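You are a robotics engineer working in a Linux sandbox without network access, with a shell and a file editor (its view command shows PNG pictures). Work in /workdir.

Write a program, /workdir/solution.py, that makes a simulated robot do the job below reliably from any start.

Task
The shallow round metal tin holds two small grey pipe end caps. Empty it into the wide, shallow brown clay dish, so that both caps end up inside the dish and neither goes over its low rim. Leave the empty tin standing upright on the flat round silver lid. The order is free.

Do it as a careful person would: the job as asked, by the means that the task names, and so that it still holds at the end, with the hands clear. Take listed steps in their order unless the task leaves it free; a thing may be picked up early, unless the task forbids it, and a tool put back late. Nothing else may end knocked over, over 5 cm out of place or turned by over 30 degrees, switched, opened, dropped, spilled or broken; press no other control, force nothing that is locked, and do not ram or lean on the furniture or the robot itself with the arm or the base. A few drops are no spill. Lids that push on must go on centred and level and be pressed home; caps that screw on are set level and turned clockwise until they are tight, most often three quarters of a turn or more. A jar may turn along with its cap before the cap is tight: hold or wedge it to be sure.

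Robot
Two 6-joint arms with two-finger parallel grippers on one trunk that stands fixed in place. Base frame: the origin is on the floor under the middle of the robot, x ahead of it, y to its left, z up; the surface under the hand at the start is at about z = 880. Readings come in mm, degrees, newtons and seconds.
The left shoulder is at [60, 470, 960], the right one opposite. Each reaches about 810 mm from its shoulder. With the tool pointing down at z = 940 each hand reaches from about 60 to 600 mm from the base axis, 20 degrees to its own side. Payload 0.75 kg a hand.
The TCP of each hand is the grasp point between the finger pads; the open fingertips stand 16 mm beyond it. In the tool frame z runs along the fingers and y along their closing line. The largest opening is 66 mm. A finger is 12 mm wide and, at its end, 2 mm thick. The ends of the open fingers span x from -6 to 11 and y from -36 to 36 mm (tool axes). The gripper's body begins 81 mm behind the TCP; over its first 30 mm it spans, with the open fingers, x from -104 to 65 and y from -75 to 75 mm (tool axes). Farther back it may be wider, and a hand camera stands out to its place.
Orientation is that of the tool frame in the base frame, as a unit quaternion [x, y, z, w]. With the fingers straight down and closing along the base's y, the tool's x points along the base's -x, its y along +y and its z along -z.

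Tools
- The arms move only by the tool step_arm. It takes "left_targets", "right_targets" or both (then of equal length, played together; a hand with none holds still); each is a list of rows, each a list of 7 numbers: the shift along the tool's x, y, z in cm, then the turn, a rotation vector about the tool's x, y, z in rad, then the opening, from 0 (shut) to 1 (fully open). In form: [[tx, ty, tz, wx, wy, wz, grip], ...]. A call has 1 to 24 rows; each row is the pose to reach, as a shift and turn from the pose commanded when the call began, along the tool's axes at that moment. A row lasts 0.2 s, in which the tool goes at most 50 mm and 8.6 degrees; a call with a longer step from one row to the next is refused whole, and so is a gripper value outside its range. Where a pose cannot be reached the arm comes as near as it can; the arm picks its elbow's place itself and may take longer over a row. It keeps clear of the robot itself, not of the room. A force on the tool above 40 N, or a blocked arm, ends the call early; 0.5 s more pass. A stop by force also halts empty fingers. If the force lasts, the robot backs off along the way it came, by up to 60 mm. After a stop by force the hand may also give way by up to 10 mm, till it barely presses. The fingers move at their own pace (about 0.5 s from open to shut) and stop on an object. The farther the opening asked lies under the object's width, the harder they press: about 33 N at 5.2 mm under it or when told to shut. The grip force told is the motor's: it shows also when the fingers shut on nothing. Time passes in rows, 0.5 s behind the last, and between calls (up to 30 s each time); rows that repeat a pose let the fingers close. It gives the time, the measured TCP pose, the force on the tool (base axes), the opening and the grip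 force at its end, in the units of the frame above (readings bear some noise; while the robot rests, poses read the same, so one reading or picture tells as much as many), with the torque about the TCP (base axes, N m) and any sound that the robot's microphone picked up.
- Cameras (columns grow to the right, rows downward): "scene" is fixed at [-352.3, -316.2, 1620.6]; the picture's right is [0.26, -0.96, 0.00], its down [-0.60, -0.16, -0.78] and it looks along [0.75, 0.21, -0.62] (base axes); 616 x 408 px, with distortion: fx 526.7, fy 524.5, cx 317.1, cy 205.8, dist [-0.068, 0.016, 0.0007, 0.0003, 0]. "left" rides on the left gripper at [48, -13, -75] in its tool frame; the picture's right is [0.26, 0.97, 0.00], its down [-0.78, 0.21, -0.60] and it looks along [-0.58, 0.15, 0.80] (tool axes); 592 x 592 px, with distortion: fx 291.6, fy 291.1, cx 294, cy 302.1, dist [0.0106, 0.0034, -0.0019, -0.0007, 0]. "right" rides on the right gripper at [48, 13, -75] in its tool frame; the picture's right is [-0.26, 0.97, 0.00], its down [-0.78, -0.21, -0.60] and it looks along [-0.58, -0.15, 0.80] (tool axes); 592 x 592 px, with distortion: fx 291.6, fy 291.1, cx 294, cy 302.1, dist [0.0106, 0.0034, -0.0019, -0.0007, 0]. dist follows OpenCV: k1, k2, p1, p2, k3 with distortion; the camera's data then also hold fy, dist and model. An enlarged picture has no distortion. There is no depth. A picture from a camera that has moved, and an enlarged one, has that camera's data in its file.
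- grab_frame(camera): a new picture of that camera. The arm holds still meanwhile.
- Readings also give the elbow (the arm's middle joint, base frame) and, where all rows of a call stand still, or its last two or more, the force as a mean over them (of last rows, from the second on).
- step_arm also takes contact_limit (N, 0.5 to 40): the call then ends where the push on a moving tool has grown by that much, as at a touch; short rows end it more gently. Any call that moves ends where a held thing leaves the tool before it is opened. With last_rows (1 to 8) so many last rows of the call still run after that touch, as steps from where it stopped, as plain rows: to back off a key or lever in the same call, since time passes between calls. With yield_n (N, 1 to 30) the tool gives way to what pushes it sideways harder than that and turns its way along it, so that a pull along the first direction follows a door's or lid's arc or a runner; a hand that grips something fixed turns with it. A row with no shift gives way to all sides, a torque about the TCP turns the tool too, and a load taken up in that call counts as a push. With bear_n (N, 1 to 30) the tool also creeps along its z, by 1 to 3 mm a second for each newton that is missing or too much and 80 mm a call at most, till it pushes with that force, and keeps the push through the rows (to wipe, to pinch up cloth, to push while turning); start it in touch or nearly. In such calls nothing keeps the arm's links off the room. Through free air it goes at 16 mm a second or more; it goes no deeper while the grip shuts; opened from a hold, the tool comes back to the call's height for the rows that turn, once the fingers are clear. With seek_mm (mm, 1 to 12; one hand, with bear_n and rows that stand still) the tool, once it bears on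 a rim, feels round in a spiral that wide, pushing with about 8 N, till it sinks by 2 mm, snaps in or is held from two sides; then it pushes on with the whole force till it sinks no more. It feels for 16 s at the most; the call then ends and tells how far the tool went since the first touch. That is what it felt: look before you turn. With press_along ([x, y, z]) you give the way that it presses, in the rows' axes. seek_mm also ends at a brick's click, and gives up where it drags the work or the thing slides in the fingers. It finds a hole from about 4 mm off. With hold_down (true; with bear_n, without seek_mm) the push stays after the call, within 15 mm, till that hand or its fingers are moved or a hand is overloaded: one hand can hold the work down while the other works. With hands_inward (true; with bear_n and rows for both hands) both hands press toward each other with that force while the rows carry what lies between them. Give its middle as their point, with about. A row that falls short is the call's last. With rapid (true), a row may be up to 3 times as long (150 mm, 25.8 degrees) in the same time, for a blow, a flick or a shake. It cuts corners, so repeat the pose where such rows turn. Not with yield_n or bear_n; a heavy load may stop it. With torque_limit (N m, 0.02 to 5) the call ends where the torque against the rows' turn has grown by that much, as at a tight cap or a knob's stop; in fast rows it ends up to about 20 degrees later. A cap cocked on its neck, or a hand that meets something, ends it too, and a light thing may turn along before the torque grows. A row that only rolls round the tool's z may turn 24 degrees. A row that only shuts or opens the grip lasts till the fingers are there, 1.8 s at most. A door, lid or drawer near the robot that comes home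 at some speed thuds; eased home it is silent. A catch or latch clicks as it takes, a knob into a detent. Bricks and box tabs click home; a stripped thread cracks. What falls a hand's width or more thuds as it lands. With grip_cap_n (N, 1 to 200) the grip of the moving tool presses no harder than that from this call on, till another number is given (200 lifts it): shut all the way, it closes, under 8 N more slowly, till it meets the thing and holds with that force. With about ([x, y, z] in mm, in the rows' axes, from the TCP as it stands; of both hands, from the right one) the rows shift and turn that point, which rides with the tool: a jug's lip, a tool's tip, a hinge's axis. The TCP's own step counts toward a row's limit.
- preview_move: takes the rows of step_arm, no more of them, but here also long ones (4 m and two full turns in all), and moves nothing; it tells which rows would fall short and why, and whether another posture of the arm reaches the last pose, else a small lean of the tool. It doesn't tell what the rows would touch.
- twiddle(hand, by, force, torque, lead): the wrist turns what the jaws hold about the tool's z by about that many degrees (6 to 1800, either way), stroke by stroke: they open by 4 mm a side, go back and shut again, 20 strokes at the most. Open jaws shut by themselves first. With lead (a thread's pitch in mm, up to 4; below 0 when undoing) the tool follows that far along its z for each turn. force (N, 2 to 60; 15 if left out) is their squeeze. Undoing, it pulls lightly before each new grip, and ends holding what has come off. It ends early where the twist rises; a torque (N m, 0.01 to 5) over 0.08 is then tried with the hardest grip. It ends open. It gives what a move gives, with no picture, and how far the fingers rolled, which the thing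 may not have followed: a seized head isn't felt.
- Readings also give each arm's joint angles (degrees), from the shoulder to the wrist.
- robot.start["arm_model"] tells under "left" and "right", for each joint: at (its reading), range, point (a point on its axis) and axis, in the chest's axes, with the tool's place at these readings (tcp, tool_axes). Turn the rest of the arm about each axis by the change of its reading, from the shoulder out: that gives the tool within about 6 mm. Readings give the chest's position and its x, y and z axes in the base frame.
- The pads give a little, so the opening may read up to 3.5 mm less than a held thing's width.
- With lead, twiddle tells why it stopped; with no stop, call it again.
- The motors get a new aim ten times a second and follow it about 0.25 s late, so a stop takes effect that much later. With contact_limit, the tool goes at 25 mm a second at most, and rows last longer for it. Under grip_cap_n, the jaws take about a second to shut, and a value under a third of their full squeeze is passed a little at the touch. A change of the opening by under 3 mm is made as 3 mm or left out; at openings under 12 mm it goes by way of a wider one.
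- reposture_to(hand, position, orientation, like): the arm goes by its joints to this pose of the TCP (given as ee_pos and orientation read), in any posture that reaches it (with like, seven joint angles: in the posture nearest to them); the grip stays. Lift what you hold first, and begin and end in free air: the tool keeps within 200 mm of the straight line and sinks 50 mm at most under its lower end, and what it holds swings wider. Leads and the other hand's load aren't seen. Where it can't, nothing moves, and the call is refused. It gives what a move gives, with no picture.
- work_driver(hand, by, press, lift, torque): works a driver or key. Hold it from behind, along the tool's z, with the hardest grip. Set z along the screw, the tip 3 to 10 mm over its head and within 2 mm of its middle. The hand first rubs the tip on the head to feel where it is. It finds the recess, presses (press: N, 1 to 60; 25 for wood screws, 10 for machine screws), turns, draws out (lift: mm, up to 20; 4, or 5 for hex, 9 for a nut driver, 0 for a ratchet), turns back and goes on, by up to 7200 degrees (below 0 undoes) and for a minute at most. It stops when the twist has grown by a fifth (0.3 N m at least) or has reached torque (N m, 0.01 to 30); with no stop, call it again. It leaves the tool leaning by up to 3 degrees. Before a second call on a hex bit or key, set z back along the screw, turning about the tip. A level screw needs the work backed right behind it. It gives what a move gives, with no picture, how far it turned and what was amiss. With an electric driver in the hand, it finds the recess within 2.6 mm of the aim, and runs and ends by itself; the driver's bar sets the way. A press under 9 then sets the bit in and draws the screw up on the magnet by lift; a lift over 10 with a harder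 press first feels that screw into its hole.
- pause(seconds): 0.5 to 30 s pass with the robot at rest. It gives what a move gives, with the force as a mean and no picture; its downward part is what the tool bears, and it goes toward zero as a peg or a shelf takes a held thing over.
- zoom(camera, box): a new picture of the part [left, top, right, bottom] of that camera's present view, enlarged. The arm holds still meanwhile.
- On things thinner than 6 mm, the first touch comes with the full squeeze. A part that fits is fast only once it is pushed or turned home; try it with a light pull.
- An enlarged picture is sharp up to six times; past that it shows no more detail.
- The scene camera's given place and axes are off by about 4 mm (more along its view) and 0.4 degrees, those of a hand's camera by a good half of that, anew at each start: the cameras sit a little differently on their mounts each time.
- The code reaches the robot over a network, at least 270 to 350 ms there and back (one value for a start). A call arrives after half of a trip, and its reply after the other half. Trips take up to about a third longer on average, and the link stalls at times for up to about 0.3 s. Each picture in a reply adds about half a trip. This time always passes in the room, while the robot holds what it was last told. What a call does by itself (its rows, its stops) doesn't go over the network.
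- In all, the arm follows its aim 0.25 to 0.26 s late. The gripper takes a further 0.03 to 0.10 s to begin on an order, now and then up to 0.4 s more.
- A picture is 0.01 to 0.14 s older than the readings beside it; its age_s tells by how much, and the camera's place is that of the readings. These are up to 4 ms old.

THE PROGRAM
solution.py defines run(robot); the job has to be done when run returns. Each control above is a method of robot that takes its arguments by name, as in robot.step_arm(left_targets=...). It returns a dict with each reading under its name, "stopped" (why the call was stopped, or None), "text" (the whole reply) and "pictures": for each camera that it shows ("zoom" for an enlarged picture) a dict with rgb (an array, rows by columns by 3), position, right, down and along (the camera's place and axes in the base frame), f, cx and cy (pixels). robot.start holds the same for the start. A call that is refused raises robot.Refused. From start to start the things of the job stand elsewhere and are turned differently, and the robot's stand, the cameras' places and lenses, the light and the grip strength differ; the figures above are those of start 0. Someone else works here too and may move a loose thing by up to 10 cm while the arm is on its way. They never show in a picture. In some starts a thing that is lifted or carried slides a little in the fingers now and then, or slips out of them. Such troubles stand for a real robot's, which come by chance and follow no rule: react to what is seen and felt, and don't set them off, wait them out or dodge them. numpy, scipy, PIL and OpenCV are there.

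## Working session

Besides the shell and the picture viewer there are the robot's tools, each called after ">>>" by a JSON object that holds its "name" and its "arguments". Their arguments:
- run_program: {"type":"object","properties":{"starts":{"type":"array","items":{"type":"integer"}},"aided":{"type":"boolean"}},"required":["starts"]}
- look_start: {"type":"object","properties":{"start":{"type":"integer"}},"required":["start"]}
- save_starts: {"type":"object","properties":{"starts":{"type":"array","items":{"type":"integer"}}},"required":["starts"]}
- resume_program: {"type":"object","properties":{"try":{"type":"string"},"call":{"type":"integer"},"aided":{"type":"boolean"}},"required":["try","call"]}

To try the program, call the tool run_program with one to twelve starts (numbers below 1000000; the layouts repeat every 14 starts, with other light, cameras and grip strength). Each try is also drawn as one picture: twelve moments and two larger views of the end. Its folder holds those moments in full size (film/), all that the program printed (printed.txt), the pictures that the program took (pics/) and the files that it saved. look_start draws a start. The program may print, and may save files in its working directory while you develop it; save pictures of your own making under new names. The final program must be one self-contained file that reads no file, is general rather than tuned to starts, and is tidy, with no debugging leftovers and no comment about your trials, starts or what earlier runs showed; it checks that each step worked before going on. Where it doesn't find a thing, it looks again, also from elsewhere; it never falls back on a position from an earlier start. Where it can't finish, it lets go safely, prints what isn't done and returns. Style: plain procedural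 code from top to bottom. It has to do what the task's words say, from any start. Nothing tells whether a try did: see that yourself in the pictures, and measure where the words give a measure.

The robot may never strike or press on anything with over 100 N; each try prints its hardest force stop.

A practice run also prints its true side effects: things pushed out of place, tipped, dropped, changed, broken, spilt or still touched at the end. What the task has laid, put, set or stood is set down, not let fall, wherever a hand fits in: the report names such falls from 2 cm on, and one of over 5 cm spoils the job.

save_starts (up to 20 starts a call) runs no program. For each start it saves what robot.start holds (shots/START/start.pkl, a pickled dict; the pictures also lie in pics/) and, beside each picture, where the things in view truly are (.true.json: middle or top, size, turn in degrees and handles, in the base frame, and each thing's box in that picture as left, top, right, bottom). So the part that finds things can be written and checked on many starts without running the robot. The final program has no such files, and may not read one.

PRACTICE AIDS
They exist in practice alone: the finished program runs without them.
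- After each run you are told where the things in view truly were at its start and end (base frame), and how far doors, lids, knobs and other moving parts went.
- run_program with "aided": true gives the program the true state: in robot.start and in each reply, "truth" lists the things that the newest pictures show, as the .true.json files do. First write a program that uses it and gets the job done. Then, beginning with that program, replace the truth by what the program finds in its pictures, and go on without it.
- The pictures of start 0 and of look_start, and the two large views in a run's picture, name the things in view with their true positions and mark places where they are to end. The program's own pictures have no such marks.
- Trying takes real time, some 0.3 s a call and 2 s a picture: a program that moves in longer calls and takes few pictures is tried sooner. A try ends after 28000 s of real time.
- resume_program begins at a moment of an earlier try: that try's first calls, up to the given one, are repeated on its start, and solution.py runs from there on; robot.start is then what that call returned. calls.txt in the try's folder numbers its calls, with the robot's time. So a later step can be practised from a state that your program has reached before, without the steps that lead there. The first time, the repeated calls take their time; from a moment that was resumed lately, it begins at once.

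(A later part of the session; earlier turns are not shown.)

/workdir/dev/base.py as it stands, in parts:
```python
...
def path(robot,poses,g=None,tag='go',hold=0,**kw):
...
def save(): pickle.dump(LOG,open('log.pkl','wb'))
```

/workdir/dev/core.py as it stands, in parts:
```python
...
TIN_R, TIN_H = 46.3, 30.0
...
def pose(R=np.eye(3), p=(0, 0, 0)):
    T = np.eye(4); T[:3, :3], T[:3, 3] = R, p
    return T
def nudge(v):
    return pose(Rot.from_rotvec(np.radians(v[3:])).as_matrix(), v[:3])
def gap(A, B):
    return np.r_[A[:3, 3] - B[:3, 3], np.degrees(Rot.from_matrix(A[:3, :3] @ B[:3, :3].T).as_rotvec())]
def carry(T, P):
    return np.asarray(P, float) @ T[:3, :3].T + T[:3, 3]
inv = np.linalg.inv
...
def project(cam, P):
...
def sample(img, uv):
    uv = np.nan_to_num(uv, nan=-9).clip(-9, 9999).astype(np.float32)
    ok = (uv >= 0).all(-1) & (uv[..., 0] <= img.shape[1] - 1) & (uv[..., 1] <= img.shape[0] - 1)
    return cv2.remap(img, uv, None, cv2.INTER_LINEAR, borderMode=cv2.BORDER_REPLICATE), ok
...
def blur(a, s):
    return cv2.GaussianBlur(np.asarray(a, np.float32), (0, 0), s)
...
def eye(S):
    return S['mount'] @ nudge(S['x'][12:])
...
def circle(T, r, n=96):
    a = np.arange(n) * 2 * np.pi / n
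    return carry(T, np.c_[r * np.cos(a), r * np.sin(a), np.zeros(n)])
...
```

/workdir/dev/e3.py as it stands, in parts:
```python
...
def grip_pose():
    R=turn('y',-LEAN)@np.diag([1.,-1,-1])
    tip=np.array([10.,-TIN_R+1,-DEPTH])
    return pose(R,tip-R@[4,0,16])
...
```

```bash
cd /workdir; cat > dev/per.py <<'E'
from core import *
def hand_gap(P, opening):
    x, y, z = P[..., 0], P[..., 1], P[..., 2]
    zs = [-78, -62, -52, -38, 16]
    side = np.abs(y) - opening / 2
    parts = [((np.interp(z, zs, [-16, -22, -22, -16, 0]), np.interp(z, zs, [6, 5, 4, 3, 0]), -78),
              (np.interp(z, zs, [25, 32, 33, 24, 10]), np.interp(z, zs, [26, 25, 25, 22, 2]), 16), (x, side, z)),
             ((-20, -76, -103), (28, 76, -76), (x, y, z)), ((23, 3, -97), (66, 23, -77), (x, y, z)),
             ((-108, -24, -137), (-30, 24, -96), (x, y, z)), ((-35, -35, -240), (35, 35, -100), (x, y, z))]
    return np.min([np.sqrt(sum(np.maximum(np.maximum(a - v, v - b), 0) ** 2 for a, b, v in zip(*part))) for part in parts], 0)
def in_view(cam, P):
    if 'tool' not in cam: return np.ones(P.shape[:-1], bool)
    back = inv(cam['tool']); Q = carry(back, P); c = carry(back, cam['T'][:3, 3])
    d = c - Q; far = np.linalg.norm(d, axis=-1, keepdims=True)
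    if np.linalg.norm(c) < 150: ts = np.arange(18, 115, 3.); pts = c - d / far * np.minimum(ts.reshape(-1, *[1] * Q.ndim), far)
    else: pts = Q + d / far * np.arange(0, 260, 6.).reshape(-1, *[1] * Q.ndim)
    return hand_gap(pts, cam['opening']).min(0) > 1.5
def edge_field(rgb, s=0.8):
    g = blur(np.log(rgb + 10), s)
    d = cv2.Sobel(g, -1, 1, 0) + 1j * cv2.Sobel(g, -1, 0, 1)
    t = (d * d).sum(2); e = (np.abs(d) ** 2).sum(2)
    return np.dstack([blur(t.real, s), blur(t.imag, s)]) / (blur(e, s) + 0.05)[..., None]
def rim_fit(cams, T, r, spread, rounds=14, n=300):
    rng = np.random.default_rng(0)
    ring = circle(np.eye(4), r, 72)
    fields = [edge_field(c['rgb']) for c in cams]
    spread = np.array(spread, float); mean = np.zeros(6); cov = np.diag(spread ** 2)
    for k in range(rounds):
        V = rng.multivariate_normal(mean, cov, n); V[0] = mean
        P = carry(T, np.einsum('nij,kj->nki', Rot.from_rotvec(np.radians(V[:, 3:])).as_matrix(), ring) + V[:, None, :3])
        s = []
        for c, f in zip(cams, fields):
            uv = project(c, P); d = np.roll(uv, -1, 1) - np.roll(uv, 1, 1); a = np.nan_to_num(2 * np.arctan2(d[..., 0], -d[..., 1]))
            w = np.nanmedian(np.std(uv, 0))
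            t, ok = sample(blur(f, np.clip(0.25 * w, 0.7, 6)), uv)
            s.append((t[..., 0] * np.cos(a) + t[..., 1] * np.sin(a)) * ok * in_view(c, P[0]))
        s = np.array(s); tot = s.sum((0, 2))
        best = V[np.argsort(-tot)[:n // 10]]
        mean = best.mean(0); cov = 0.7 * np.cov(best.T) + 0.3 * cov
    return T @ nudge(mean), s[:, 0].mean(1)
def draw(cam,Ps,scale=1):
    im=np.ascontiguousarray((255*(np.clip(cam['rgb'],0,255)/255.)**0.7).astype(np.uint8))
    for P,col in Ps:
        for (u,v),vis in zip(project(cam,P),in_view(cam,P)):
            if np.isfinite(u): cv2.circle(im,(int(round(u)),int(round(v))),1,col if vis else (255,0,0),-1)
    return im
E
cat > dev/t6.py <<'E'
import sys; sys.path.insert(0,'dev')
from per import *
import pickle,time
from PIL import Image
exec(open('dev/e3.py').read().split('def run')[0])
L=pickle.load(open('runs/004_start4/log.pkl','rb')); Gp=grip_pose(); ims=[]
for k,(t,c,tr) in enumerate(L):
    if t=='step': op=c['right_opening']
    if t=='look' and k>14:
        c=dict(c,rgb=c['rgb'].astype(np.float32),opening=op)
        tt=[x for x in tr if x['name']=='pad tin']; tt=tt[0] if tt else None
        z=dict(L[k+1][1],rgb=L[k+1][1]['rgb'].astype(np.float32),tool=c['tool'],opening=op) if L[k+1][0]=='zoom' else None
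        if op>20: continue
        for cams in ([c],[c,z]) if z else ([c],):
            t0=time.time();T,s=rim_fit(cams,c['tool']@inv(Gp),TIN_R,[5,4,6,7,7,0],rounds=25)
            print(k,op,len(cams),s.round(2).tolist(),'inhand',gap(Gp@inv(c['tool'])@T,np.eye(4)),'mid',carry(T,[0,0,-15]),'tilt %.1f'%np.degrees(np.arccos(T[2,2])),tt and (tt['centre'],tt['tilt']),'%.1f'%(time.time()-t0))
        ims.append(draw(c,[(circle(T,TIN_R,72),(0,255,0)),(circle(T@pose(p=(0,0,-27)),45,36),(255,255,0))])[80:440,:360])
Image.fromarray(np.vstack([np.hstack(ims[:4]),np.hstack(ims[4:8])])).save('pics/a.png')
E
python3 dev/t6.py
```

```text
15 6.2 1 [0.4] inhand [-7.5 -4.4  1.6  1.3 -4.1  0. ] mid [ 449.1 -167.1  896.8] tilt 4.7 ([455.0, -170.0, 896.0], 2) 0.4
15 6.2 2 [0.44, 0.6] inhand [-3.9 -2.   1.   0.6  1.3  0. ] mid [ 452.1 -165.9  896.2] tilt 1.4 ([455.0, -170.0, 896.0], 2) 0.6
18 3.9 1 [0.28] inhand [ -1.   -2.8 -15.4   1.   -7.    0. ] mid [ 454.1 -173.1  909. ] tilt 6.6 ([461.0, -175.0, 929.0], 11) 0.4
18 3.9 2 [0.47, 0.61] inhand [ 2.3 -1.4  4.   5.1 -8.6 -0. ] mid [ 458.8 -172.3  928.5] tilt 9.3 ([461.0, -175.0, 929.0], 11) 0.5
22 3.9 1 [0.47] inhand [ 5.7 -1.2 -0.1 11.5 -6.4  0. ] mid [ 490.9 -288.8  960.5] tilt 42.8 ([492.0, -291.0, 965.0], 39) 0.4
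22 3.9 2 [0.46, 0.25] inhand [  2.   -2.2   2.9   7.4 -10.    0. ] mid [ 489.6 -287.   964.5] tilt 38.5 ([492.0, -291.0, 965.0], 39) 0.5
41 3.9 1 [0.37] inhand [  1.2  -1.  -21.4  -4.  -17.6  -0. ] mid [ 501.7 -281.5  959.8] tilt 32.6 ([489.0, -295.0, 976.0], 41) 0.3
44 3.9 1 [0.49] inhand [ 6.1  0.9  0.3  9.7 -5.9 -0. ] mid [451.7 -40.3 938.8] tilt 10.9 ([452.0, -48.0, 944.0], 12) 0.3
44 3.9 2 [0.43, 0.65] inhand [ 1.  -2.6  3.8  8.1 -9.9 -0. ] mid [450.2 -45.7 942.5] tilt 12.3 ([452.0, -48.0, 944.0], 12) 0.5
47 3.9 1 [0.48] inhand [ 5.6  0.9  0.7  9.  -6.2  0. ] mid [453.9 -38.9 920.1] tilt 10.9 ([455.0, -47.0, 925.0], 12) 0.4
54 3.9 1 [0.28] inhand [ -1.3  -3.4 -10.1   0.7  -9.    0. ] mid [451.4 -45.4 895. ] tilt 12.2 ([454.0, -45.0, 912.0], 17) 0.3
54 3.9 2 [0.39, 0.68] inhand [  1.1  -3.9   4.7  11.2 -10.    0. ] mid [452.  -42.9 910.2] tilt 18.1 ([454.0, -45.0, 912.0], 17) 0.5Traceback (most recent call last):
  File "/workdir/dev/t6.py", line 18, in <module>
    Image.fromarray(np.vstack([np.hstack(ims[:4]),np.hstack(ims[4:8])])).save('pics/a.png')
                    ~~~~~~~~~^^^^^^^^^^^^^^^^^^^^^^^^^^^^^^^^^^^^^^^^^^
    return _nx.concatenate(arrs, 0, dtype=dtype, casting=casting)
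           ~~~~~~~~~~~~~~~^^^^^^^^^^^^^^^^^^^^^^^^^^^^^^^^^^^^^^^
ValueError: all the input array dimensions except for the concatenation axis must match exactly, but along dimension 1, the array at index 0 has size 1440 and the array at index 1 has size 1080
```

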